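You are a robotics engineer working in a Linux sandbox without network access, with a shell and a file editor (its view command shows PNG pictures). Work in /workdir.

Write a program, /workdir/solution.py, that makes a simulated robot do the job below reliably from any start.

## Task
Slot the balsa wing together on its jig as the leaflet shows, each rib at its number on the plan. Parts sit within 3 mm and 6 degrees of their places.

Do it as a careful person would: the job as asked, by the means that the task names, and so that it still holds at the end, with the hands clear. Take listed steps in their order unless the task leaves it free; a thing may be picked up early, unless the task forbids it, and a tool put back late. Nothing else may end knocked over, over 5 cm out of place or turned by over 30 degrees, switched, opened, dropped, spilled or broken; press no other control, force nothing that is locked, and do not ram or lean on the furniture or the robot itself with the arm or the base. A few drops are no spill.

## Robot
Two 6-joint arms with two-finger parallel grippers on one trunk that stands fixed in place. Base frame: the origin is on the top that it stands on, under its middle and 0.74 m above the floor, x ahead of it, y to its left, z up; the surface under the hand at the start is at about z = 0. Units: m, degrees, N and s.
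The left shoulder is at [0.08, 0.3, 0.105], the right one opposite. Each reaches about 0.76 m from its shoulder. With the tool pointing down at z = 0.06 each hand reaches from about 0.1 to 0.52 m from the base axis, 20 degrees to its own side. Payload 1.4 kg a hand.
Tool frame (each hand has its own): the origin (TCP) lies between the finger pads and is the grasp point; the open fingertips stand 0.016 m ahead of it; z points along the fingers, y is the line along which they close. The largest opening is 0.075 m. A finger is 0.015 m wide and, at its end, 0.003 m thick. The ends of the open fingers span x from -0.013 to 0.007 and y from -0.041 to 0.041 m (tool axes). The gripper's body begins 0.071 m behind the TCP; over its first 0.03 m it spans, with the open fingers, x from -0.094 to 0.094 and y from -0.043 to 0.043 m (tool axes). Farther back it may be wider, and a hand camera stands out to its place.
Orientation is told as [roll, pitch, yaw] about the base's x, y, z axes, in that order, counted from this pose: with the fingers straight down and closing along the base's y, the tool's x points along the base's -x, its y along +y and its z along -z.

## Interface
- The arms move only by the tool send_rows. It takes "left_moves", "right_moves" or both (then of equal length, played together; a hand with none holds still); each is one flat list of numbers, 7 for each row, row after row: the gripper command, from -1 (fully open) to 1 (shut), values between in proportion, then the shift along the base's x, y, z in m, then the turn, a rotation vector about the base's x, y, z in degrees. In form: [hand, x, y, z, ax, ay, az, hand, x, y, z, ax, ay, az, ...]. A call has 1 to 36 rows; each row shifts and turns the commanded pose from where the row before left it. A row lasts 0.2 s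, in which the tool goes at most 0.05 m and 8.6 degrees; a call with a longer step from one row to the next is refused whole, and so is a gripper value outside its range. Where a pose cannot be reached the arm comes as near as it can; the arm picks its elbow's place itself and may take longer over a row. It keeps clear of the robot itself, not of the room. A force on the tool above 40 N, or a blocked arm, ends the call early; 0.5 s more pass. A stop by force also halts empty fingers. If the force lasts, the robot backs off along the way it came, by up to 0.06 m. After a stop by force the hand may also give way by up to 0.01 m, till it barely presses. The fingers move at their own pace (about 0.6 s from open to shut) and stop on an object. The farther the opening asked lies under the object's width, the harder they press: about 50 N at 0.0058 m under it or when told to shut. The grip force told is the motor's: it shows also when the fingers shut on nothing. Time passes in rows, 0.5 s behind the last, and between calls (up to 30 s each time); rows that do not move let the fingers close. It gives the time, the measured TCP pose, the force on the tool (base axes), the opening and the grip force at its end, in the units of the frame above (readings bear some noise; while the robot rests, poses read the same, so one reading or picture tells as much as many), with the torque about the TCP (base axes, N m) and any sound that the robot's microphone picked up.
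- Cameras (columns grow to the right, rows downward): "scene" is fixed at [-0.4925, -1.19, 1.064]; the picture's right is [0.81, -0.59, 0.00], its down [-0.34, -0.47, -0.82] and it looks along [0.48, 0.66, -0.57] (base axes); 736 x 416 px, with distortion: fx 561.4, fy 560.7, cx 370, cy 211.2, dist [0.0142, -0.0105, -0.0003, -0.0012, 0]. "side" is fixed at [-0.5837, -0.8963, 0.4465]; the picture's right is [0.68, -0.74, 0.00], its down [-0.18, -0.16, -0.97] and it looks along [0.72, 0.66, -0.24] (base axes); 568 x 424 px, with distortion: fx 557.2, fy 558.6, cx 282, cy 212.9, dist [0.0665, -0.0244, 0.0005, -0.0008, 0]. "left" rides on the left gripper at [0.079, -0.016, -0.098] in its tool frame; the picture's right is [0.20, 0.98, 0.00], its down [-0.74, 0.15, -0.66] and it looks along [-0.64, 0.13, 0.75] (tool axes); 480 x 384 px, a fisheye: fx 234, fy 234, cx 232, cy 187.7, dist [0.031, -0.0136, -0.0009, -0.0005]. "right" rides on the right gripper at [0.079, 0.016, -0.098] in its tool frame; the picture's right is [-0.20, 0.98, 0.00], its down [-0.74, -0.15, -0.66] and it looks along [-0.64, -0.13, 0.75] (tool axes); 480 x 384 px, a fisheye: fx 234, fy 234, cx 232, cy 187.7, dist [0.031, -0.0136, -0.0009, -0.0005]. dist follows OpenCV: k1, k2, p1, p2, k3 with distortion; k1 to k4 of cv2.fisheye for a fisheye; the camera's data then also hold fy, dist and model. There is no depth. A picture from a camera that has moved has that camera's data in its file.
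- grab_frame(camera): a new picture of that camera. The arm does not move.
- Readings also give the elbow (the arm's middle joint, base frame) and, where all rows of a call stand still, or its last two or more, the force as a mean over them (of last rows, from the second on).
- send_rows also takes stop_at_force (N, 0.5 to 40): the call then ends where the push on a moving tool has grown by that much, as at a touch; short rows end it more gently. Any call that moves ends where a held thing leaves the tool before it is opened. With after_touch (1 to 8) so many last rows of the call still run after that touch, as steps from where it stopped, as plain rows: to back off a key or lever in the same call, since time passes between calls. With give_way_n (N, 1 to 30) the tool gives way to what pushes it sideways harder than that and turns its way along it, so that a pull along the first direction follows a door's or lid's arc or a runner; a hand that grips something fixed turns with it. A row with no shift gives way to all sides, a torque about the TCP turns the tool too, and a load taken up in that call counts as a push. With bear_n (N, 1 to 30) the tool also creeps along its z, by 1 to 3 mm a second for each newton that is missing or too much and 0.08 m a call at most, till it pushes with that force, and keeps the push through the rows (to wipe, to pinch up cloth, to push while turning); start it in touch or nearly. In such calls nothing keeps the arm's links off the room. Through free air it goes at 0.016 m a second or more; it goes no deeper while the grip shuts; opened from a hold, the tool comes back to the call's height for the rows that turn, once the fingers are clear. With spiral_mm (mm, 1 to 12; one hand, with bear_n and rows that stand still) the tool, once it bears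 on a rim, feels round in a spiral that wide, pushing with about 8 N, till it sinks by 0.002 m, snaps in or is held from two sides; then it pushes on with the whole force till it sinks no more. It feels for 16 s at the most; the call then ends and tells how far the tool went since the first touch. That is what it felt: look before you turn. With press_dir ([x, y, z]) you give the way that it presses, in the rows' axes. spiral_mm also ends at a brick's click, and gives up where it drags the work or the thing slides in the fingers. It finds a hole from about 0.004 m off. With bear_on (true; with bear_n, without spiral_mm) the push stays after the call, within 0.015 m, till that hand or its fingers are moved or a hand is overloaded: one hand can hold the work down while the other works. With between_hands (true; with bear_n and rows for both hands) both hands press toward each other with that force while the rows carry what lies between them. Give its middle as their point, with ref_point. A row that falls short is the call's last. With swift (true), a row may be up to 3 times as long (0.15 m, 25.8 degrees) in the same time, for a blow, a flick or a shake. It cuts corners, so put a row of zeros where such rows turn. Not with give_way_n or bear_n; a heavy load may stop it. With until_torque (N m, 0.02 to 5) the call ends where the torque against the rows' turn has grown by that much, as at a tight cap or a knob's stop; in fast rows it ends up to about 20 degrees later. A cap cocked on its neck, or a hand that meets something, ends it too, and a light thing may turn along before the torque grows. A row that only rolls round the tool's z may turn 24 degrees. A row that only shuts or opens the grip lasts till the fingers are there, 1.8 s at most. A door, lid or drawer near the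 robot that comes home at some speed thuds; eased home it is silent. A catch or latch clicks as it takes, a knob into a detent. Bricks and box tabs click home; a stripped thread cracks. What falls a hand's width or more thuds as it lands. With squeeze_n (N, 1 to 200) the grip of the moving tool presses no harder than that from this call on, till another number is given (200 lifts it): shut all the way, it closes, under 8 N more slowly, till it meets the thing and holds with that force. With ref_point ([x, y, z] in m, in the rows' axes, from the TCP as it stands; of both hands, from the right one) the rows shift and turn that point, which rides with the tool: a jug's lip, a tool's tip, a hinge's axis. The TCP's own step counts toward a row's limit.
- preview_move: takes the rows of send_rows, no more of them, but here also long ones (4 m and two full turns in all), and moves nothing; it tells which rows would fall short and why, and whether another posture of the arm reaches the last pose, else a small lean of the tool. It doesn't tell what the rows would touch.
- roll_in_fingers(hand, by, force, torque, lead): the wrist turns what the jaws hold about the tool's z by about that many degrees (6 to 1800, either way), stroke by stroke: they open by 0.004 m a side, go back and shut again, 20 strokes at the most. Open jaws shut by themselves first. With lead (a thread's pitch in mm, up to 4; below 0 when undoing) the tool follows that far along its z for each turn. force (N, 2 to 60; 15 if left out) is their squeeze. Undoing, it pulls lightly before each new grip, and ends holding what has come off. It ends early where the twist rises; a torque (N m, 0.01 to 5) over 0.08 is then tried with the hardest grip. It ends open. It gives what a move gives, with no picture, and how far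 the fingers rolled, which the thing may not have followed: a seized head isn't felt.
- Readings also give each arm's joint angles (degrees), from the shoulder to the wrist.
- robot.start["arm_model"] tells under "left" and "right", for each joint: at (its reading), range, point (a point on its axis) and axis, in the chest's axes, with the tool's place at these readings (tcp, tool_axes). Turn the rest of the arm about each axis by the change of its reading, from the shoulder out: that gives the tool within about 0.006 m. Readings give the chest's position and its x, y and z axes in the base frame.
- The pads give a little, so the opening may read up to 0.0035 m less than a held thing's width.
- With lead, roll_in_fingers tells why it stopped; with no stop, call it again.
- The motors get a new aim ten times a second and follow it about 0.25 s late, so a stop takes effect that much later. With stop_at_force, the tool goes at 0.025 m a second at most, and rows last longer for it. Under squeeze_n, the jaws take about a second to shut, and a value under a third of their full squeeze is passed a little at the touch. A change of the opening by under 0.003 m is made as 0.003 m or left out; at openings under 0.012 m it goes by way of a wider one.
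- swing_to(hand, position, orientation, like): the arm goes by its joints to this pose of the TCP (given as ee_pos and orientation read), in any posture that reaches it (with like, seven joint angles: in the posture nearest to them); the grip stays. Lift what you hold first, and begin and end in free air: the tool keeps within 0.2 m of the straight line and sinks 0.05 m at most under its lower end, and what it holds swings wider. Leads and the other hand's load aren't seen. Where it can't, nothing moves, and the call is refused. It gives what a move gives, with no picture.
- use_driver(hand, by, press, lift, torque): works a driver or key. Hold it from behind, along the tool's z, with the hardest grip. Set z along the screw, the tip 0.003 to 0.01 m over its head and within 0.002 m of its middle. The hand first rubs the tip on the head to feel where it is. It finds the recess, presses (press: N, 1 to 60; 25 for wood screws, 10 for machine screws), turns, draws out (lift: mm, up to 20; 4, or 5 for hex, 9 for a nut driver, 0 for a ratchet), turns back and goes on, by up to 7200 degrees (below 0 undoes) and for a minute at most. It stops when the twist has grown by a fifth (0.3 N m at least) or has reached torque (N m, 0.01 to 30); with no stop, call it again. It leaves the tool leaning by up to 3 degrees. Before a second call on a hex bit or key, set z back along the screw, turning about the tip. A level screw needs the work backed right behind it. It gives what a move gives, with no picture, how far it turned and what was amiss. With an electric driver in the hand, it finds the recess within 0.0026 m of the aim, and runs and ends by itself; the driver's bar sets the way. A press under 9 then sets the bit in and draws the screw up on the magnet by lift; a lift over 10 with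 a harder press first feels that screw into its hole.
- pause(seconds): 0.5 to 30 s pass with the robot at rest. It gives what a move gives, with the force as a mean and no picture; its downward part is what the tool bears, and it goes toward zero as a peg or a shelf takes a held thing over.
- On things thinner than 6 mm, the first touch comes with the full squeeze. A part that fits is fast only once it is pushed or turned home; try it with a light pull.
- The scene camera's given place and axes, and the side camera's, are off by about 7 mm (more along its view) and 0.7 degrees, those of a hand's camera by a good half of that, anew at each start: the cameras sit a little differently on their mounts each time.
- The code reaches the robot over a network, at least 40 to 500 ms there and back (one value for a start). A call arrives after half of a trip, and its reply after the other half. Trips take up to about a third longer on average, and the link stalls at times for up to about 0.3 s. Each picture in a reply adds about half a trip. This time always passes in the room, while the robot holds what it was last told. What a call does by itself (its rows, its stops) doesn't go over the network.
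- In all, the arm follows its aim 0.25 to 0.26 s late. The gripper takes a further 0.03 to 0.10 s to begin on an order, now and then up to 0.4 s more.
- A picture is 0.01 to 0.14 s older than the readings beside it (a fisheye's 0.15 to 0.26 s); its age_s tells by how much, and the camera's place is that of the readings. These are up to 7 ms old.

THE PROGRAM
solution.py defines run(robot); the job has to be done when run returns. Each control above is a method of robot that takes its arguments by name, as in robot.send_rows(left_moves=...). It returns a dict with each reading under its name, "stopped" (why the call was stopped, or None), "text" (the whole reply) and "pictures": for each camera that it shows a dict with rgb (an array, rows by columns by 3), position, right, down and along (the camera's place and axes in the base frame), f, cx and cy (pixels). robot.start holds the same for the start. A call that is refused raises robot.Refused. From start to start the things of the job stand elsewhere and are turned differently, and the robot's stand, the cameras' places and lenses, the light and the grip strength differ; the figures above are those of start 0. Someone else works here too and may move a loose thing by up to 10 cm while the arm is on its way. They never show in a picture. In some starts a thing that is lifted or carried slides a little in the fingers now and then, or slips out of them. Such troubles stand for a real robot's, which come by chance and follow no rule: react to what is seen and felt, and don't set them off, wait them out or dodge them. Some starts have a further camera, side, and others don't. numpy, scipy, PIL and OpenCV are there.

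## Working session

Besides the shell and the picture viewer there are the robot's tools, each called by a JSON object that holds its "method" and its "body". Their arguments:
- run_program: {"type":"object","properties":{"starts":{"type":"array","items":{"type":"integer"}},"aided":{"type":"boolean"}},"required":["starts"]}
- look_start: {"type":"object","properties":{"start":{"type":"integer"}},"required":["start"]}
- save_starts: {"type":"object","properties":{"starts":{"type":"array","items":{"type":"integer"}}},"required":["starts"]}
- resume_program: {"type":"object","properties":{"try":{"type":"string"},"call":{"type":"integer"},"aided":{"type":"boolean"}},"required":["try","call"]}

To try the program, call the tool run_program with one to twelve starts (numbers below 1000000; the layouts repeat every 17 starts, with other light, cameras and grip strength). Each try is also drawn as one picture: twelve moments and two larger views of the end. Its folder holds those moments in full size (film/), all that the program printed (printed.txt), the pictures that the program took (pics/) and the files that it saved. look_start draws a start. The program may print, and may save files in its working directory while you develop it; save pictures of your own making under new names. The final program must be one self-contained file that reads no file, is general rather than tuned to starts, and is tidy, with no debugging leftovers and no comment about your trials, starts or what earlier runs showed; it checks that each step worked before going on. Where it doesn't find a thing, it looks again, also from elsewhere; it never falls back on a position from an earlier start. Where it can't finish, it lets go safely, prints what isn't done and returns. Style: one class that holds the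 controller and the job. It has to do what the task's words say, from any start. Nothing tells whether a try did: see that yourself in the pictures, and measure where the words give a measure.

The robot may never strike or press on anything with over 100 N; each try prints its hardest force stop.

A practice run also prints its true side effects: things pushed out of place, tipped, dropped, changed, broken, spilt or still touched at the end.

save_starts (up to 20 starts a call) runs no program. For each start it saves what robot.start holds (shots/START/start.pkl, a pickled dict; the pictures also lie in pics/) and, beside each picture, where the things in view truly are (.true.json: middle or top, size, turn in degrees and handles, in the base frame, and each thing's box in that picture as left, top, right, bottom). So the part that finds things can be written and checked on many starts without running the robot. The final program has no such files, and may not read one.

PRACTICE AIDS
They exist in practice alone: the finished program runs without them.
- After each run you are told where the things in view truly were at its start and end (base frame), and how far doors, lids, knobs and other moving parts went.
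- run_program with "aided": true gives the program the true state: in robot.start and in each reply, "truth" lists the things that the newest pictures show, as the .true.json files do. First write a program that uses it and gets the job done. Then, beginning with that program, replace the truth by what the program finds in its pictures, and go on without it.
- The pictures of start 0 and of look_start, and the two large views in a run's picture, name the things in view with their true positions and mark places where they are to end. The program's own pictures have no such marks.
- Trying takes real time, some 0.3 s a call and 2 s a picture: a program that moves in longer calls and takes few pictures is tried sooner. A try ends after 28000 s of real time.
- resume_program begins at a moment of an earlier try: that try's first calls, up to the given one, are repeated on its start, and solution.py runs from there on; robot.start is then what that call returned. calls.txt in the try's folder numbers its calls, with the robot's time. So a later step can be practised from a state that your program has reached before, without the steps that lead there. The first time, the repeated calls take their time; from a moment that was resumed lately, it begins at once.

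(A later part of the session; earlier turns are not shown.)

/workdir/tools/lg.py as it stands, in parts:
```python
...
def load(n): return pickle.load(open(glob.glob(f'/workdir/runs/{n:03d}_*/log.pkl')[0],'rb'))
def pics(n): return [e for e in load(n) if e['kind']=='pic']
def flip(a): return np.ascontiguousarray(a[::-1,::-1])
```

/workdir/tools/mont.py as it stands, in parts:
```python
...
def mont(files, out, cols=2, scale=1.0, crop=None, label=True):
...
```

```bash
cd /workdir && ls -la . dev tools runs | head -80 && cat dev/kin.py dev/ex.py dev/model.py
```

```text
.:
total 40
drwxr-xr-x  9 agent agent 4096 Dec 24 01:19 .
drwxr-xr-x 22 root  root  4096 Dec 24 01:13 ..
drwxr-xr-x  3 agent agent 4096 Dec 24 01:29 dev
drwxr-xr-x  2 agent agent 4096 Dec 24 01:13 pics
drwxr-xr-x  7 agent agent 4096 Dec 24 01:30 runs
drwxr-xr-x 19 agent agent 4096 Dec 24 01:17 shots
-rw-r--r--  1 agent agent 1053 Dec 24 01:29 solution.py
drwxr-xr-x  3 agent agent 4096 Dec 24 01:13 start0
drwxr-xr-x  2 agent agent 4096 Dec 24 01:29 tools
drwxr-xr-x  2 agent agent 4096 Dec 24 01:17 v

dev:
total 44
drwxr-xr-x 3 agent agent  4096 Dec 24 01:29 .
drwxr-xr-x 9 agent agent  4096 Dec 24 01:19 ..
drwxr-xr-x 2 agent agent  4096 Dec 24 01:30 __pycache__
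-rw-r--r-- 1 agent agent  1181 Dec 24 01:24 cam.py
-rw-r--r-- 1 agent agent  2107 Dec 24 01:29 ex.py
-rw-r--r-- 1 agent agent  1920 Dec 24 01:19 kin.py
-rw-r--r-- 1 agent agent  1478 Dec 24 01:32 model.py
-rw-r--r-- 1 agent agent  3279 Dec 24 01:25 plan0.py
-rw-r--r-- 1 agent agent 11734 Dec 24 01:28 vis.py

runs:
total 28
drwxr-xr-x 7 agent agent 4096 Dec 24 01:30 .
drwxr-xr-x 9 agent agent 4096 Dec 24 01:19 ..
drwxr-xr-x 4 agent agent 4096 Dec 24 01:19 002_start3
drwxr-xr-x 4 agent agent 4096 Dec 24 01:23 003_start3
drwxr-xr-x 4 agent agent 4096 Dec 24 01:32 004_start11
drwxr-xr-x 4 agent agent 4096 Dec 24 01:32 004_start12
drwxr-xr-x 4 agent agent 4096 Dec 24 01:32 004_start3

tools:
total 24
drwxr-xr-x 2 agent agent 4096 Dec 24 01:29 .
drwxr-xr-x 9 agent agent 4096 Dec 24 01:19 ..
-rw-r--r-- 1 agent agent 2339 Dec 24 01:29 ba.py
-rw-r--r-- 1 agent agent  405 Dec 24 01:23 lg.py
-rw-r--r-- 1 agent agent  782 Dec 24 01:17 mont.py
-rw-r--r-- 1 agent agent  545 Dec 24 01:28 show.py
import numpy as np
from scipy.spatial.transform import Rotation as Rot
DOWN=np.diag([-1.,1,-1])
def rpy(r,p,y): return Rot.from_euler('xyz',[r,p,y],degrees=True).as_matrix()@DOWN
def torpy(R): return Rot.from_matrix(R@DOWN).as_euler('xyz',degrees=True)
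def hat(v): return np.array([[0,-v[2],v[1]],[v[2],0,-v[0]],[-v[1],v[0],0]])
def expm(v):
    t=np.linalg.norm(v)
    if t<1e-12: return np.eye(3)
    K=hat(np.asarray(v)/t); return np.eye(3)+np.sin(t)*K+(1-np.cos(t))*K@K
def logm(R): return Rot.from_matrix(R).as_rotvec()
def pose(p=(0,0,0),R=np.eye(3)):
    T=np.eye(4); T[:3,:3]=R; T[:3,3]=p; return T
def inv(T): return pose(-T[:3,:3].T@T[:3,3],T[:3,:3].T)
def ortho(M):
    u,_,v=np.linalg.svd(M); return u@v
USED=[0,1,3,4,5,6]
class Kin:
    def __init__(s,start,h):
        m=start['arm_model'][h]; c=np.array(start['chest position'])
        s.q0=np.radians(m['at'])[USED]; s.lim=np.radians(m['range'])[USED]
        s.pt=np.array(m['point'])[USED]+c; a=np.array(m['axis'])[USED]; s.ax=a/np.linalg.norm(a,axis=1)[:,None]
        s.T0=pose(np.array(m['tcp'])+c,ortho(np.array(m['tool_axes']).T))
    def fk(s,q,jac=False):
        T=np.eye(4); P=[];A=[]
        for i in range(6):
            P.append(T[:3,:3]@s.pt[i]+T[:3,3]); A.append(T[:3,:3]@s.ax[i])
            R=expm(s.ax[i]*(q[i]-s.q0[i])); T=T@pose(s.pt[i]-R@s.pt[i],R)
        T=T@s.T0
        if not jac: return T
        P=np.array(P);A=np.array(A)
        return T,np.vstack([np.cross(A,T[:3,3]-P).T,A.T]),P
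    def ik(s,T,q=None,n=60):
        q=s.q0.copy() if q is None else q.copy()
        for _ in range(n):
            C,J,_p=s.fk(q,True)
            e=np.r_[T[:3,3]-C[:3,3],0.2*logm(T[:3,:3]@C[:3,:3].T)]
            if np.abs(e).max()<1e-6: return q,True
            J[3:]*=0.2
            d=np.linalg.solve(J.T@J+1e-5*np.eye(6),J.T@e); d*=min(1,0.4/np.abs(d).max())
            q=np.clip(q+d,s.lim[:,0],s.lim[:,1])
        return q,False
import numpy as np, pickle, time
from kin import *
class Ex:
    def __init__(s,robot):
        s.r=robot; s.last=robot.start; s.log=[dict(kind='start',r=robot.start)]
        s.K={h:Kin(robot.start,h) for h in('left','right')}
        s.q={h:s.K[h].ik(s.meas(h))[0] for h in s.K}
        s.g={'left':-1,'right':-1}
    def meas(s,h): return pose(s.last[h+'_ee_pos'],rpy(*s.last[h+'_orientation']))
    def send(s,h,Ts,extra=0,**kw):
        C=s.K[h].fk(s.q[h]); rows=[]
        for T in Ts:
            rows+=[s.g[h],*(T[:3,3]-C[:3,3]),*np.degrees(logm(T[:3,:3]@C[:3,:3].T))]; C=T
        rows+=[s.g[h],0,0,0,0,0,0]*extra
        s.last=s.r.send_rows(**{h+'_moves':[float(x) for x in rows]},**kw)
        s.q[h]=s.K[h].ik(C,s.q[h])[0]
        s.log.append(dict(kind='move',h=h,cmd=C,q=s.q[h].copy(),r=s.last))
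        if s.last['stopped'] or 'out of reach' in s.last['text']: print('STOP',s.last['stopped'],[l for l in s.last['text'].split(chr(10)) if 'reach' in l])
    def go(s,h,p,e,extra=1,v=0.04,w=8):
        T=pose(p,rpy(*e) if np.ndim(e)==1 else e); K=s.K[h]
        q,ok=K.ik(T,s.q[h])
        if not ok or np.any(q<K.lim[:,0]+0.01) or np.any(q>K.lim[:,1]-0.01): print('unreachable',h,p,e); return False
        n=1
        while True:
            Ts=[K.fk(s.q[h]+(q-s.q[h])*i/n) for i in range(n+1)]
            if all(np.linalg.norm(a[:3,3]-b[:3,3])<v and np.degrees(np.linalg.norm(logm(a[:3,:3]@b[:3,:3].T)))<w for a,b in zip(Ts,Ts[1:])): break
            n+=1
        Ts=Ts[1:]
        while len(Ts)>34: s.send(h,Ts[:30]); Ts=Ts[30:]
        s.send(h,Ts,extra); return True
    def grip(s,h,g,n=3,**kw):
        s.g[h]=g; s.send(h,[],n,**kw)
    def pic(s,c,tag=''):
        r=s.r.grab_frame(camera=c); s.log.append(dict(kind='pic',cam=c,tag=tag,pic=r['pictures'][c],truth=r.get('truth'),last={k:v for k,v in s.last.items() if k not in('pictures','text')})); return r['pictures'][c]
    def view(s,h,p,e,tag=''):
        if s.go(h,p,e): s.pic(h,tag)
    def save(s): pickle.dump(s.log,open('log.pkl','wb'))
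    def joints(s,h,qs,extra=0,**kw): s.send(h,[s.K[h].fk(q) for q in qs],extra,**kw)
from vis import *
G=dict(bx0=-60,bx1=135.6,by0=-211.8,by1=191.8,xr=44,le=-31.3,te=81.85,tes=4.5,tew=22.2,
 rsx0=-37.5,rsx1=62.2,rsy0=169.4,rsy1=181.4,rsh=24, tsx0=3,tsx1=27,tsy0=-203.6,tsy1=-195.6,tsh=8,
 py0=140,py1=-100,pw=5,pgm=3,pgr=2.5,pt=6,ph=9,pc=2,pch=2,p1x=105,p1y=100,p2x=79,p2y=-140,pinr=2,pinh=10)
G.update(bx0=-59.8,bx1=135.4,by0=-211.5,by1=191.6,xr=46,le=-31.27,te=81.85,tes=4.50,tew=22.15,rsx0=-38,rsx1=62,rsy0=168.7,rsy1=180.2,rsh=22,tsx0=2,tsx1=28,tsy0=-203.1,tsy1=-194.9,tsh=5.8,py0=140,py1=-100,pw=5,pgm=2.75,pgr=2.3,pt=6.4,ph=8,pc=1.3,pch=1.3,p1x=106.1,p1y=100,p2x=79.1,p2y=-140,pinr=2.45,pinh=10.1)
def jig(g=G):
    g=type('g',(),g); s=Shape()
    s.box('paper',(g.bx0,g.bx1),(g.by0,g.by1),(0,12)); s.C[2:]=[COLOURS['board']]*4
    s.box('blue',(g.rsx0,g.rsx1),(g.rsy0,g.rsy1),(12,12+g.rsh)).box('blue',(g.tsx0,g.tsx1),(g.tsy0,g.tsy1),(12,12+g.tsh))
    for y in(g.py0,g.py1):
        for x,gap in((0,g.pgm),(g.xr,g.pgr)):
            for k in(-1,1):
                s.prism('blue',1,y-g.pw,y+g.pw,[(x+k*(gap+a),12+b) for a,b in((0,0),(g.pt,0),(g.pt,g.ph),(g.pc,g.ph),(0,g.ph-g.pch))])
    for x,y in((g.p1x,g.p1y),(g.p2x,g.p2y)): s.prism('steel',2,12,12+g.pinh,ring(x,y,g.pinr,12))
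    for k in range(8): s.line((-37,160-40*k,12),(104-4.5*k,160-40*k,12),1.55)
    for x,h,e in((0,2.55,-174),(g.xr,2.05,-174),(g.le,4.05,-160)): s.line((x,167,12),(x,e,12),h)
    for x in(g.te,g.te+g.tew): s.line((x+4*g.tes,160,12),(x-4*g.tes,-160,12))
    return s.done()
```

```bash
cd /workdir && cat dev/vis.py && cat tools/ba.py tools/show.py tools/lg.py tools/mont.py dev/cam.py
```

```text
import numpy as np, cv2
from kin import *
from cam import campose, apply, rectify
COLOURS=dict(table=(.50,.50,.50),paper=(1,1,1),board=(.45,.30,.20),blue=(.27,.46,.72),steel=(.68,.68,.66),rack=(.30,.30,.31),
    balsa=(1.05,.90,.62),ply=(.98,.74,.48),dowel=(.95,.72,.45),walnut=(.60,.39,.28),cedar=(.86,.49,.33),finger=(.33,.33,.34))
class Lens:
    def __init__(s,p):
        s.f=np.array([p['f'],p.get('fy',p['f'])],float); s.c=np.array([p['cx'],p['cy']],float); k=np.array(p['dist'],float)[:4]
        s.h,s.w=p['rgb'].shape[:2]
        s.th=np.linspace(0,np.pi,2000); t2=np.minimum(s.th,1.25)**2
        s.td=s.th*(1+t2*(k[0]+t2*(k[1]+t2*(k[2]+t2*k[3]))))
        s.rows=int(s.c[1]+0.42*s.f[1])
        u,v=np.meshgrid(np.arange(2*s.w)/2-.25,np.arange(2*s.rows)/2-.25)
        s.fine=s.rays(np.stack([u,v],-1)).reshape(-1,3).T.astype(np.float32).copy()
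    def project(s,P):
        r=np.hypot(P[...,0],P[...,1])+1e-12
        return P[...,:2]*(np.interp(np.arctan2(r,P[...,2]),s.th,s.td)/r)[...,None]*s.f+s.c
    def rays(s,uv):
        d=(np.asarray(uv,float)-s.c)/s.f; r=np.linalg.norm(d,axis=-1)+1e-12; t=np.interp(r,s.td,s.th)
        return np.concatenate([d*(np.sin(t)/r)[...,None],np.cos(t)[...,None]],-1)
def unit(v): return v/(np.linalg.norm(v,axis=-1,keepdims=True)+1e-15)
def spread(n):
    owner=np.repeat(np.arange(len(n)),n); return owner,np.arange(len(owner))-np.repeat(np.cumsum(n)-n,n)
def rect(a,b,c,d): return [(a,c),(b,c),(b,d),(a,d)]
def ring(a,b,r,n=16): return [(a+r*np.cos(t),b+r*np.sin(t)) for t in np.arange(n)*2*np.pi/n]
class Shape:
    def __init__(s): s.N=[];s.O=[];s.C=[];s.E=[];s.L=[]
    def face(s,loop,mat):
        s.N.append(unit(np.cross(loop-loop[0],np.roll(loop,-1,0)-loop[0]).sum(0))); s.O.append(loop.mean(0)); s.C.append(COLOURS[mat]); return len(s.N)-1
    def loft(s,mat,*pairs):
        for k,(A,B) in enumerate(pairs):
            A=np.array(A,float)/1e3;B=np.array(B,float)/1e3
            if (np.cross(A,np.roll(A,-1,0)).sum(0)@(B-A).mean(0)>0)!=(k==0): A,B=A[::-1],B[::-1]
            if k==0: lo,hi=s.face(A[::-1],mat),s.face(B,mat)
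            n=len(A); w=[s.face(np.array([A[i-1],A[i],B[i],B[i-1]]),mat) for i in range(n)]
            for i in range(n): s.E+=[(A[i-1],A[i],lo,w[i]),(B[i-1],B[i],hi,w[i]),(A[i],B[i],w[i],w[(i+1)%n])]
        return s
    def prism(s,mat,axis,lo,hi,*loops):
        return s.loft(mat,*[[np.insert(np.array(l,float),axis,v,1) for v in(lo,hi)] for l in loops])
    def box(s,mat,x,y,z): return s.prism(mat,2,*z,rect(*x,*y))
    def line(s,a,b,half=0): s.L.append((np.array(a)/1e3,np.array(b)/1e3,half/1e3)); return s
    def done(s):
        s.N,s.O,s.C=map(np.array,(s.N,s.O,s.C))
        s.A,s.B=(np.array([e[k] for e in s.E+s.L]) for k in(0,1)); s.ne=len(s.E)
        s.F=np.array([e[2:] for e in s.E]+[(1,1)]*len(s.L)); s.half=np.array([0]*s.ne+[l[2] for l in s.L])
        s.sharp=(s.N[s.F[:,0]]*s.N[s.F[:,1]]).sum(1)<0.85
        ln=np.linalg.norm(s.B-s.A,axis=1); s.D=unit(s.B-s.A)
        n=np.ceil(ln[:s.ne]/0.006+1e-9).astype(int); s.se,k=spread(n); d=(s.B-s.A)[s.se]/n[s.se,None]
        s.seg=np.stack([s.A[s.se]+d*k[:,None],np.where((k+1==n[s.se])[:,None],s.B[s.se],s.A[s.se]+d*(k[:,None]+1))],1)
        n=np.ceil(ln/np.where(ln>0.03,0.004,0.002)-.3).astype(int).clip(1); s.pe,k=spread(n); s.pt=(k+.7)/(n[s.pe]+.4)
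        s.P=s.A[s.pe]+(s.B-s.A)[s.pe]*s.pt[:,None]; s.pl=(ln/(n+.4))[s.pe]
        return s
def sample(im,uv):
    q=uv.astype(np.float32).reshape(len(uv),-1,2)
    return cv2.remap(im,q,None,cv2.INTER_CUBIC,borderMode=cv2.BORDER_REPLICATE).reshape(uv.shape[:-1]+im.shape[2:])
METRIC=np.array([[1/3,1/3,1/3],[1.6,0,-1.6],[1.2,-2.4,1.2]],np.float32)
class View:
    def __init__(s,pic,lens,blur=0.9,blocked=None):
        s.lens=lens; s.rgb=pic['rgb'][:lens.rows]; s.im=cv2.GaussianBlur(s.rgb.astype(np.float32),(0,0),0.5); s.blur=blur
        u,v=np.meshgrid(np.arange(lens.w),np.arange(lens.rows))
        s.open=(np.hypot(u-lens.c[0],v-lens.c[1])<1.03*lens.f[0])
        s.open[:2]=s.open[-2:]=False; s.open[:,:2]=s.open[:,-2:]=False
        if blocked is not None: s.open&=blocked[:lens.rows]==0
        s.white=200.
    def render(s,bodies,up):
        """bodies: name -> (shape, pose in the camera); up: the vertical in the camera."""
        L=s.lens; W,H=2*L.w,2*L.rows; segs=[];own=[];planes=[np.zeros((1,3))];cols=[np.array([COLOURS['table']])]; s.first={}; s.front={}; s.bodies=dict(bodies); nf=1
        for name,(sh,T) in bodies.items():
            N=sh.N@T[:3,:3].T; d=(N*apply(T,sh.O)).sum(1); front=d<-1e-6
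            uv=2*L.project(apply(T,sh.seg))+.5
            for k in(0,1):
                f=sh.F[sh.se,k]; segs.append(uv[front[f]]); own.append(f[front[f]]+nf)
            planes.append(N/np.minimum(d,-1e-6)[:,None]); cols.append(sh.C*(0.62+0.38*(N@up))[:,None])
            s.first[name]=nf; s.front[name]=front; nf+=len(N)
        segs,own,planes,cols=map(np.concatenate,(segs,own,planes,cols)); s.cols=cols
        r=np.ceil(np.sort(segs[:,:,1],1)).clip(0,H).astype(int); i,k=spread(r[:,1]-r[:,0]); row=r[i,0]+k; a,b=segs[i,0],segs[i,1]
        x=np.ceil(a[:,0]+(row-a[:,1])*(b[:,0]-a[:,0])/(b[:,1]-a[:,1])).clip(0,W).astype(int)
        key=np.sort((own[i]*H+row)*(W+1)+x); n=key[1::2]-key[::2]; fr,x0=np.divmod(key[::2],W+1); f,row=np.divmod(fr,H)
        px=np.arange(n.sum())+np.repeat(row*W+x0-np.cumsum(n)+n,n); planes=planes.astype(np.float32)
        near=sum(np.repeat(planes[f,k],n)*L.fine[k][px] for k in range(3))
        z=np.zeros(W*H,np.float32); np.maximum.at(z,px,near); top=near>=z[px]
        lab=np.zeros(W*H,np.int32); lab[px[top]]=np.repeat(f.astype(np.int32),n)[top]; s.label=lab.reshape(H,W)
        syn=cv2.resize(np.take((cols*s.white).astype(np.float32),s.label,0),(L.w,L.rows),interpolation=cv2.INTER_AREA)
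        s.syn=cv2.GaussianBlur(syn,(0,0),np.hypot(s.blur,.5))
    def at(s,im,uv,k=1):
        return im[((uv[...,1]+.5)*k).astype(int).clip(0,im.shape[0]-1),((uv[...,0]+.5)*k).astype(int).clip(0,im.shape[1]-1)]
    def frame(s,sh,T,i):
        P=apply(T,sh.P[i]); uv=s.lens.project(P); t=s.lens.project(P+(sh.D[sh.pe[i]]*sh.pl[i,None])@T[:3,:3].T*.01)-uv
        return P,uv,t*100,unit(t[:,::-1]*[1,-1])
    def profile(s,im,uv,t,n,reach):
        ss=np.arange(-reach,reach+.1,1.)
        return sample(im,uv[:,None,None]+t[:,None,None]*np.array([-.3,0,.3])[:,None,None]+n[:,None,None]*ss[:,None]).mean(1).clip(0)
    def marks(s,name):
        """The body's edge samples that show in the drawing, with the step of colour expected at each."""
        sh,T=s.bodies[name]; fr=s.front[name][sh.F]; isline=np.arange(len(fr))>=sh.ne
        i=np.nonzero((fr.any(1)&(sh.sharp|~fr.all(1)|isline))[sh.pe])[0]
        P,uv,t,n=s.frame(sh,T,i); ok=s.at(s.open,uv)&(np.linalg.norm(t,axis=1)>.8)
        line=isline[sh.pe[i]]; w=np.where(line,6,.45)[:,None]
        own=[((s.at(s.label,uv+k*n*w,2)-s.first[name])[:,None]==sh.F[sh.pe[i]]).any(1) for k in(-1,1)]
        both=fr.all(1)[sh.pe[i]]; differ=s.at(s.label,uv-n*w,2)!=s.at(s.label,uv+n*w,2)
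        ok&=np.where(both,own[0]&own[1],own[0]^own[1])&(differ|line)
        i,uv,t,n,line=(a[ok] for a in(i,uv,t,n,line))
        if not len(i): return None
        pr=s.profile(s.syn,uv,t,n,2); step=pr[:,3]-pr[:,1]; jump=np.log((pr[:,4]+8)/(pr[:,0]+8))@METRIC.T
        dirn=unit(step@METRIC.T@METRIC*.35+step); y=((pr[:,2:]-pr[:,:-2])*dirn[:,None]).sum(2)
        y=np.log(y.clip(.1)); curv=2*y[:,1]-y[:,0]-y[:,2]; bias=np.where(line,0,.5*(y[:,2]-y[:,0])/curv.clip(.02))
        ok=line|((np.linalg.norm(jump,axis=1)>.17)&(abs(bias)<.7)&(curv>.1))
        return dict(i=i[ok],line=line[ok],jump=jump[ok],dirn=dirn[ok],bias=bias[ok]) if ok.sum()>3 else None
    def find(s,sh,T,m,reach):
        """Candidate places of each mark along its normal: offsets, their quality, and the rows that tie them to a twist."""
        i=m['i']; P,uv,t,n=s.frame(sh,T,i); reach=int(np.ceil(reach))
        g=np.stack([((s.lens.project(P+e*1e-5)-uv)*n).sum(1)/1e-5 for e in T[:3,:3].T],1)
        pr=s.profile(s.im,uv,t,n,reach+2)
        y=((pr[:,2:]-pr[:,:-2])*m['dirn'][:,None]).sum(2)
        lg=np.log(pr+8)@METRIC.T; seen=lg[:,4:]-lg[:,:-4]; e=m['jump'][:,None]
        q=(2*(seen*e).sum(2)/((seen**2).sum(2)+(e**2).sum(2)+.004)).clip(0)**2
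        ln=m['line']
        if ln.any():
            half=abs((g[ln]*np.cross(sh.D[sh.pe[i[ln]]],[0,0,1])).sum(1))*sh.half[sh.pe[i[ln]]]; red=np.log(s.im[...,0]+8)
            a=[s.profile(red,uv[ln]+k*n[ln]*half[:,None],t[ln],n[ln],reach+3) for k in(-1,1)]
            r=[(b[:,4:]+b[:,:-4])/2-b[:,2:-2] for b in a]; slope=sum(abs(b[:,4:]-b[:,:-4]) for b in a)[:,1:-1]
            y[ln]=(r[0]+r[1])*100+5; r=[(b[:,1:-1]/.04).clip(0,1) for b in r]
            q[ln]=((r[0]+r[1])/2)**1.5*(slope<.25)*(y[ln][:,1:-1]<70)
        peak=(y[:,1:-1]>y[:,:-2])&(y[:,1:-1]>=y[:,2:]); y=np.log(y.clip(.1))
        off=np.arange(-reach,reach+1)+.5*(y[:,2:]-y[:,:-2])/(2*y[:,1:-1]-y[:,2:]-y[:,:-2]).clip(.02)
        q=q*peak*(q>.15)*s.at(s.open,uv[:,None]+n[:,None]*np.arange(-reach,reach+1)[:,None])
        k=np.argsort(-q,1)[:,:2+(reach>4)+(reach>12)]
        return dict(J=np.hstack([g,np.cross(sh.P[i],g)]),off=np.take_along_axis(off,k,1)-m['bias'][:,None],q=np.take_along_axis(q,k,1),
                    size=np.linalg.norm(t,axis=1).clip(0,4)/4,uv=uv,n=n)
    def align(s,name,cov,T0=None,rng=np.random.default_rng(0)):
        """Fit the body's pose in the camera, starting from the belief (T0, cov; twists in the body's axes)."""
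        sh,T=s.bodies[name]; T=T0=T if T0 is None else T0; m=s.marks(name)
        if m is None: return None
        root=np.linalg.cholesky(cov+1e-14*np.eye(6)); c=s.find(sh,T,m,2)
        sig=np.percentile(np.linalg.norm(c['J']@root,axis=1),85); u=np.zeros(6)
        for rep in range(3 if sig>.4 else 0):
            c=s.find(sh,T,m,min(3*sig+2,40)); k=rng.permutation(len(c['q']))[:500]
            A=(c['J'][k]@root).astype(np.float32); off=(c['off'][k]+(A@u)[:,None]).T.astype(np.float32); q=(c['q']*c['size'][:,None])[k].T.astype(np.float32)
            U=rng.normal(size=(64,6))*1.2; U[0]=u; AA=(A[:,:,None]*A[:,None]).reshape(-1,36)
            for tau in np.geomspace(max(sig*.6,1.),.6,9):
                d=off-(U.astype(np.float32)@A.T)[:,None]; w=q*np.exp(-np.minimum(d*d/np.float32(2*tau*tau),30)); score=w.max(1).sum(1)-(U*U).sum(1)*.5
                w/=(w.sum(1,keepdims=True)+.3)*np.float32(tau*tau)
                U=np.linalg.solve((w.sum(1)@AA).reshape(-1,6,6)+np.eye(6),((w*off).sum(1)@A)[...,None])[...,0]
            new=U[score.argmax()]; moved=abs(A@(new-u)).mean(); u=new; T=bump(T0,root@u)
            if moved<.7: break
        grp=np.unique(sh.pe[m['i']]*100+(sh.pt[m['i']]*np.linalg.norm(sh.B-sh.A,axis=1)[sh.pe[m['i']]]/.04).astype(int),return_inverse=True)[1]
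        for rep in range(2):
            c=s.find(sh,T,m,2); ii=np.arange(len(grp)); A=c['J']@root; d=np.zeros(6); scale=np.linalg.norm(c['J'][:,:3],axis=1)
            for it in range(4):
                r=c['off']-(A@d)[:,None]; w=c['q']/(1+(r/.7)**2)**2; k=w.argmax(1); hit=w[ii,k]; off=c['off'][ii,k]
                w=hit*c['size']; w=w/(.25**2+np.bincount(grp,w)[grp]*(.12**2+(scale*5e-5)**2))
                d=np.linalg.solve(A.T@(A*w[:,None])+np.eye(6),A.T@(w*off)-u)
            if rep==0: u=u+d; T=bump(T0,root@u)
        J=c['J']; solid=~m['line']
        return dict(T=T,H=J.T@(J*w[:,None]),b=J.T@(w*off),best=bump(T,root@d),chi=np.linalg.norm(u+d),n=c['size'][solid].sum(),match=(hit*c['size'])[solid].sum()/(c['size'][solid].sum()+1e-9),
                    i=m['i'],uv=c['uv']+c['n']*off[:,None],nrm=c['n'],w=w,hit=hit,res=off-A@d,line=m['line'])
def bump(T,x): return T@pose(x[:3],expm(x[3:]))
def twist(T): return np.r_[T[:3,3],logm(T[:3,:3])]
from show import *
def ba(views,Cs,build,g,free,reach=2,tau=.7,prior=None,iters=3,fixcam=False,gsig=5.,names=None,up=None):
    """views: {i:View}; Cs: {i: world in camera}; build(g,i)->{name:(shape,pose)} """
    B={};Bd={}
    def get(i):
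        k=getattr(views[i],'key',0)
        if k not in B: B[k]=build(g,k); Bd[k]=[build({**g,f:g[f]+.02},k) for f in free]
        return B[k],Bd[k]
    rows={}
    for i,v in views.items():
        b,bd=get(i); v.render({n:(sh,Cs[i]@T) for n,(sh,T) in b.items()},Cs[i][:3,2] if up is None else up[i]); R=[]
        for n,(sh,T) in b.items():
            if names and n not in names: continue
            m=v.marks(n)
            if m is None: continue
            c=v.find(sh,Cs[i]@T,m,reach); gw=c['J'][:,:3]@T[:3,:3].T; e=sh.pe[m['i']]; t=sh.pt[m['i']][:,None]; Pw=apply(T,sh.P[m['i']])
            Jg=np.zeros((len(e),len(free)))
            for k,d in enumerate(bd):
                s2,T2=d[n]
                if s2 is not sh or not np.array_equal(T,T2): Jg[:,k]=((apply(T2,s2.A[e]*(1-t)+s2.B[e]*t)-Pw)*gw).sum(1)/.02
            R.append((np.hstack([gw,np.cross(Pw,gw),Jg]),c['off'],c['q']*c['size'][:,None]))
        if R: rows[i]=[np.concatenate(a) for a in zip(*R)]
    n=6*len(rows)+len(free); d=np.zeros(n)
    for it in range(iters):
        H=np.zeros((n,n)); b=np.zeros(n); res=[]
        for a,(i,(J,off,q)) in enumerate(rows.items()):
            ix=np.r_[6*a:6*a+6,6*len(rows):n]; r=off-(J@d[ix])[:,None]; w=q/(1+(r/tau)**2)**2; k=w.argmax(1); ii=np.arange(len(k)); w=w[ii,k]/.4**2; res.append(r[ii,k][w>1])
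            H[np.ix_(ix,ix)]+=J.T@(J*w[:,None]); b[ix]+=J.T@(w*off[ii,k])
            Ad=np.eye(6); Ad[:3,3:]=-hat(inv(Cs[i])[:3,3]); W=Ad.T@np.diag(np.array([.003]*3+[.02]*3)**-2.)@Ad*(1e8 if fixcam else 1)
            H[6*a:6*a+6,6*a:6*a+6]+=W
            if prior: b[6*a:6*a+6]+=W@twist(inv(Cs[i])@prior[i])
        k=np.arange(6*len(rows),n); H[k,k]+=gsig**-2
        d=np.linalg.solve(H,b)
    sd=np.sqrt(np.diag(np.linalg.inv(H)))[6*len(rows):]
    for a,i in enumerate(rows): Cs[i]=bump(Cs[i],d[6*a:6*a+6])
    for f,x in zip(free,d[6*len(rows):]): g[f]=float(g[f]+x)
    r=np.concatenate(res); print('ba',reach,len(r),round(np.median(abs(r)),3))
    return dict(zip(free,sd))
def pg(g,sd): print(','.join(f'{k}={g[k]:.2f}'+('?' if sd[k]>.15 else '') for k in sd))
from lg import *
from vis import *
def overlay(v,fits,k=3,syn=False):
    im=cv2.resize(np.ascontiguousarray(v.rgb if not syn else v.syn.clip(0,255).astype(np.uint8)),None,fx=k,fy=k,interpolation=cv2.INTER_CUBIC)
    for name,f in fits.items():
        if f is None: continue
        sh=v.bodies[name][0]; uv=v.lens.project(apply(f['best'],sh.P[f['i']]))
        for p,h in zip(uv,f['hit']): cv2.circle(im,tuple(int(a) for a in((p+.5)*k-.5)*16),20,(0,255,0) if h>.5 else (255,255,0) if h>.15 else (255,0,0),-1,cv2.LINE_AA,4)
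    return flip(im)
import sys,pickle,glob; sys.path[:0]=['/workdir/dev','/workdir/tools']
import numpy as np, cv2
from kin import *
from mont import mont
np.set_printoptions(precision=3,suppress=True,linewidth=200)
def load(n): return pickle.load(open(glob.glob(f'/workdir/runs/{n:03d}_*/log.pkl')[0],'rb'))
def pics(n): return [e for e in load(n) if e['kind']=='pic']
def flip(a): return np.ascontiguousarray(a[::-1,::-1])
import sys, numpy as np
from PIL import Image, ImageDraw
def mont(files, out, cols=2, scale=1.0, crop=None, label=True):
    ims=[]
    for f in files:
        im=Image.open(f).convert('RGB') if isinstance(f,str) else Image.fromarray(f)
        if crop: im=im.crop(crop)
        im=im.resize((int(im.width*scale),int(im.height*scale)),Image.LANCZOS)
        if label and isinstance(f,str): ImageDraw.Draw(im).text((2,2),f[-30:],fill=(255,255,0))
        ims.append(im)
    w=max(i.width for i in ims); h=max(i.height for i in ims)
    rows=(len(ims)+cols-1)//cols
    M=Image.new('RGB',(w*cols,h*rows))
    for k,i in enumerate(ims): M.paste(i,((k%cols)*w,(k//cols)*h))
    M.save(out)
if __name__=='__main__':
    mont(sys.argv[4:],sys.argv[1],int(sys.argv[2]),float(sys.argv[3]))
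import numpy as np, cv2
from kin import *
class Lens:
    def __init__(s,p):
        s.f=np.array([p['f'],p.get('fy',p['f'])],float); s.c=np.array([p['cx'],p['cy']],float); s.k=np.array(p['dist'],float)[:4]
        s.h,s.w=p['rgb'].shape[:2]
    def td(s,t):
        t2=t*t; k=s.k; return t*(1+t2*(k[0]+t2*(k[1]+t2*(k[2]+t2*k[3]))))
    def project(s,P):
        r=np.hypot(P[...,0],P[...,1])+1e-12; t=np.minimum(np.arctan2(r,P[...,2]),1.5)
        return P[...,:2]*(s.td(t)/r)[...,None]*s.f+s.c
    def rays(s,uv):
        d=(np.asarray(uv,float)-s.c)/s.f; r=np.linalg.norm(d,axis=-1)+1e-12
        tt=np.linspace(0,1.5,600); t=np.interp(r,s.td(tt),tt)
        return np.concatenate([d*(np.sin(t)/r)[...,None],np.cos(t)[...,None]],-1)
def campose(p): return pose(p['position'],ortho(np.array([p['right'],p['down'],p['along']]).T))
def apply(T,P): return P@T[:3,:3].T+T[:3,3]
def rectify(p,T,o,ex,ey,w,h,lens=None,interp=cv2.INTER_CUBIC):
    j,i=np.meshgrid(np.arange(w),np.arange(h)); P=np.array(o)+j[...,None]*np.array(ex)+i[...,None]*np.array(ey)
    uv=(lens or Lens(p)).project(apply(inv(T),P)).astype(np.float32)
    return cv2.remap(p['rgb'],uv[...,0],uv[...,1],interp),uv
```

View /workdir/start0/pics/000_scene.png

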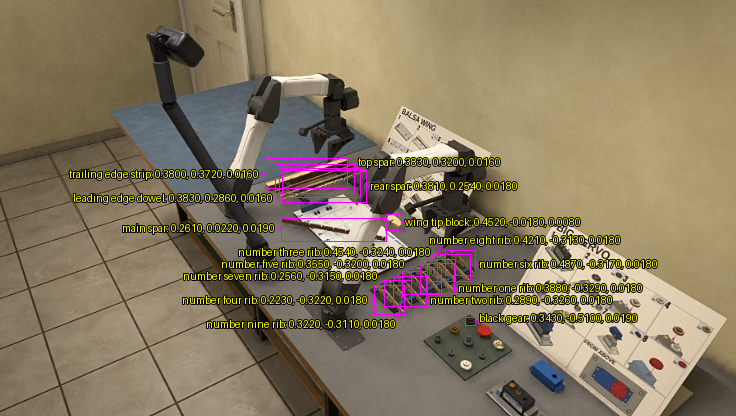

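```bash
cd /workdir && cat solution.py; ls v; ls runs/003_start3/pics | head -5; cat shots/3/*scene*.true.json 2>/dev/null | head -c 5000; ls shots/3 shots/3/*
```

```text
import sys; sys.path.insert(0,'/workdir/dev')
from ex import *
def run(robot):
    c=Ex(robot); R='right'; L='left'; rng=np.random.default_rng(0)
    try:
        c.go(R,[0.32,-0.09,0.05],[0,0,0]); c.pic(R,'first'); q0=c.q[R].copy()
        for a in [-1.5,-1.2,-.9,-.6,-.3,0,.3,.6,.9,1.2,1.5,1.2,.9,.6,.3,0,-.3,-.6,-.9,-1.2,-1.5]:
            c.joints(R,[q0+np.radians(a)*np.array([.5,.5,-.5,1,1,1])]); c.pic(R,'tri')
        for per,n,amp in((1,10,1.),(1,14,1.6),(2,10,1.)):
            for k in range(6):
                c.joints(R,[q0+np.radians(rng.choice([-1,1],6)*[1,1,1,2,2,2])],1)
                A=np.radians([.5,.8,.8,1.3,1.3,1.3])*amp
                c.joints(R,[q0+A*(1-i/n)*(-1)**i for i in range(n+1) for _ in range(per)]); c.pic(R,f'dith{per}_{n}')
        c.last=robot.pause(seconds=3); c.pic(R,'pause')
        for k in range(8):
            c.joints(R,[q0+np.radians(rng.choice([-1,1],6)*[1,1,1,2,2,2])],1); c.joints(R,[(c.q[R]+q0)/2,q0]); c.pic(R,'plain')
        c.last=robot.pause(seconds=3); c.pic(R,'pause')
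    finally: c.save()
a.png
b.png
000_left.json
000_left.png
000_right.json
000_right.png
000_scene.json
shots/3/start.pkl

shots/3:
pics
start.pkl

shots/3/pics:
000_left.json
000_left.png
000_left.true.json
000_right.json
000_right.png
000_right.true.json
000_scene.json
000_scene.png
000_scene.true.json
000_side.json
000_side.png
000_side.true.json
```

```bash
cd /workdir && python -c "
import json
for e in json.load(open('shots/3/pics/000_scene.true.json')): print(e)
" | cut -c1-330; cat > /tmp/a.py <<E
import sys; sys.path.insert(0,'/workdir/tools')
from lg import *
P=pics(3)
mont([flip(P[i]['pic']['rgb'][:300]) for i in (0,2,4,6,8,9)],'v/a.png',2,2.0)
for i in range(10): print(i,P[i]['last']['right_ee_pos'],P[i]['last']['right_orientation'])
E
python /tmp/a.py
```

```text
time_s
things
0 [0.4797, -0.3085, 0.0665] [0.4, -2.8, -0.5]
1 [0.3982, -0.308, 0.0636] [0.3, -2.3, -0.4]
2 [0.3183, -0.3082, 0.0649] [0.3, -2.5, -0.3]
3 [0.2406, -0.308, 0.0655] [0.3, -3.1, -0.4]
4 [0.2237, -0.3101, 0.0763] [0.0, -10.4, -0.3]
5 [0.3223, -0.3104, 0.0755] [0.0, -10.4, 0.4]
6 [0.4253, -0.3097, 0.0768] [0.1, -11.2, 0.4]
7 [0.4447, -0.2784, 0.0659] [-0.2, 13.4, 88.9]
8 [0.3733, -0.2791, 0.0647] [1.1, 14.1, 90.4]
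9 [0.3035, -0.2802, 0.0656] [0.8, 14.4, 90.4]
```

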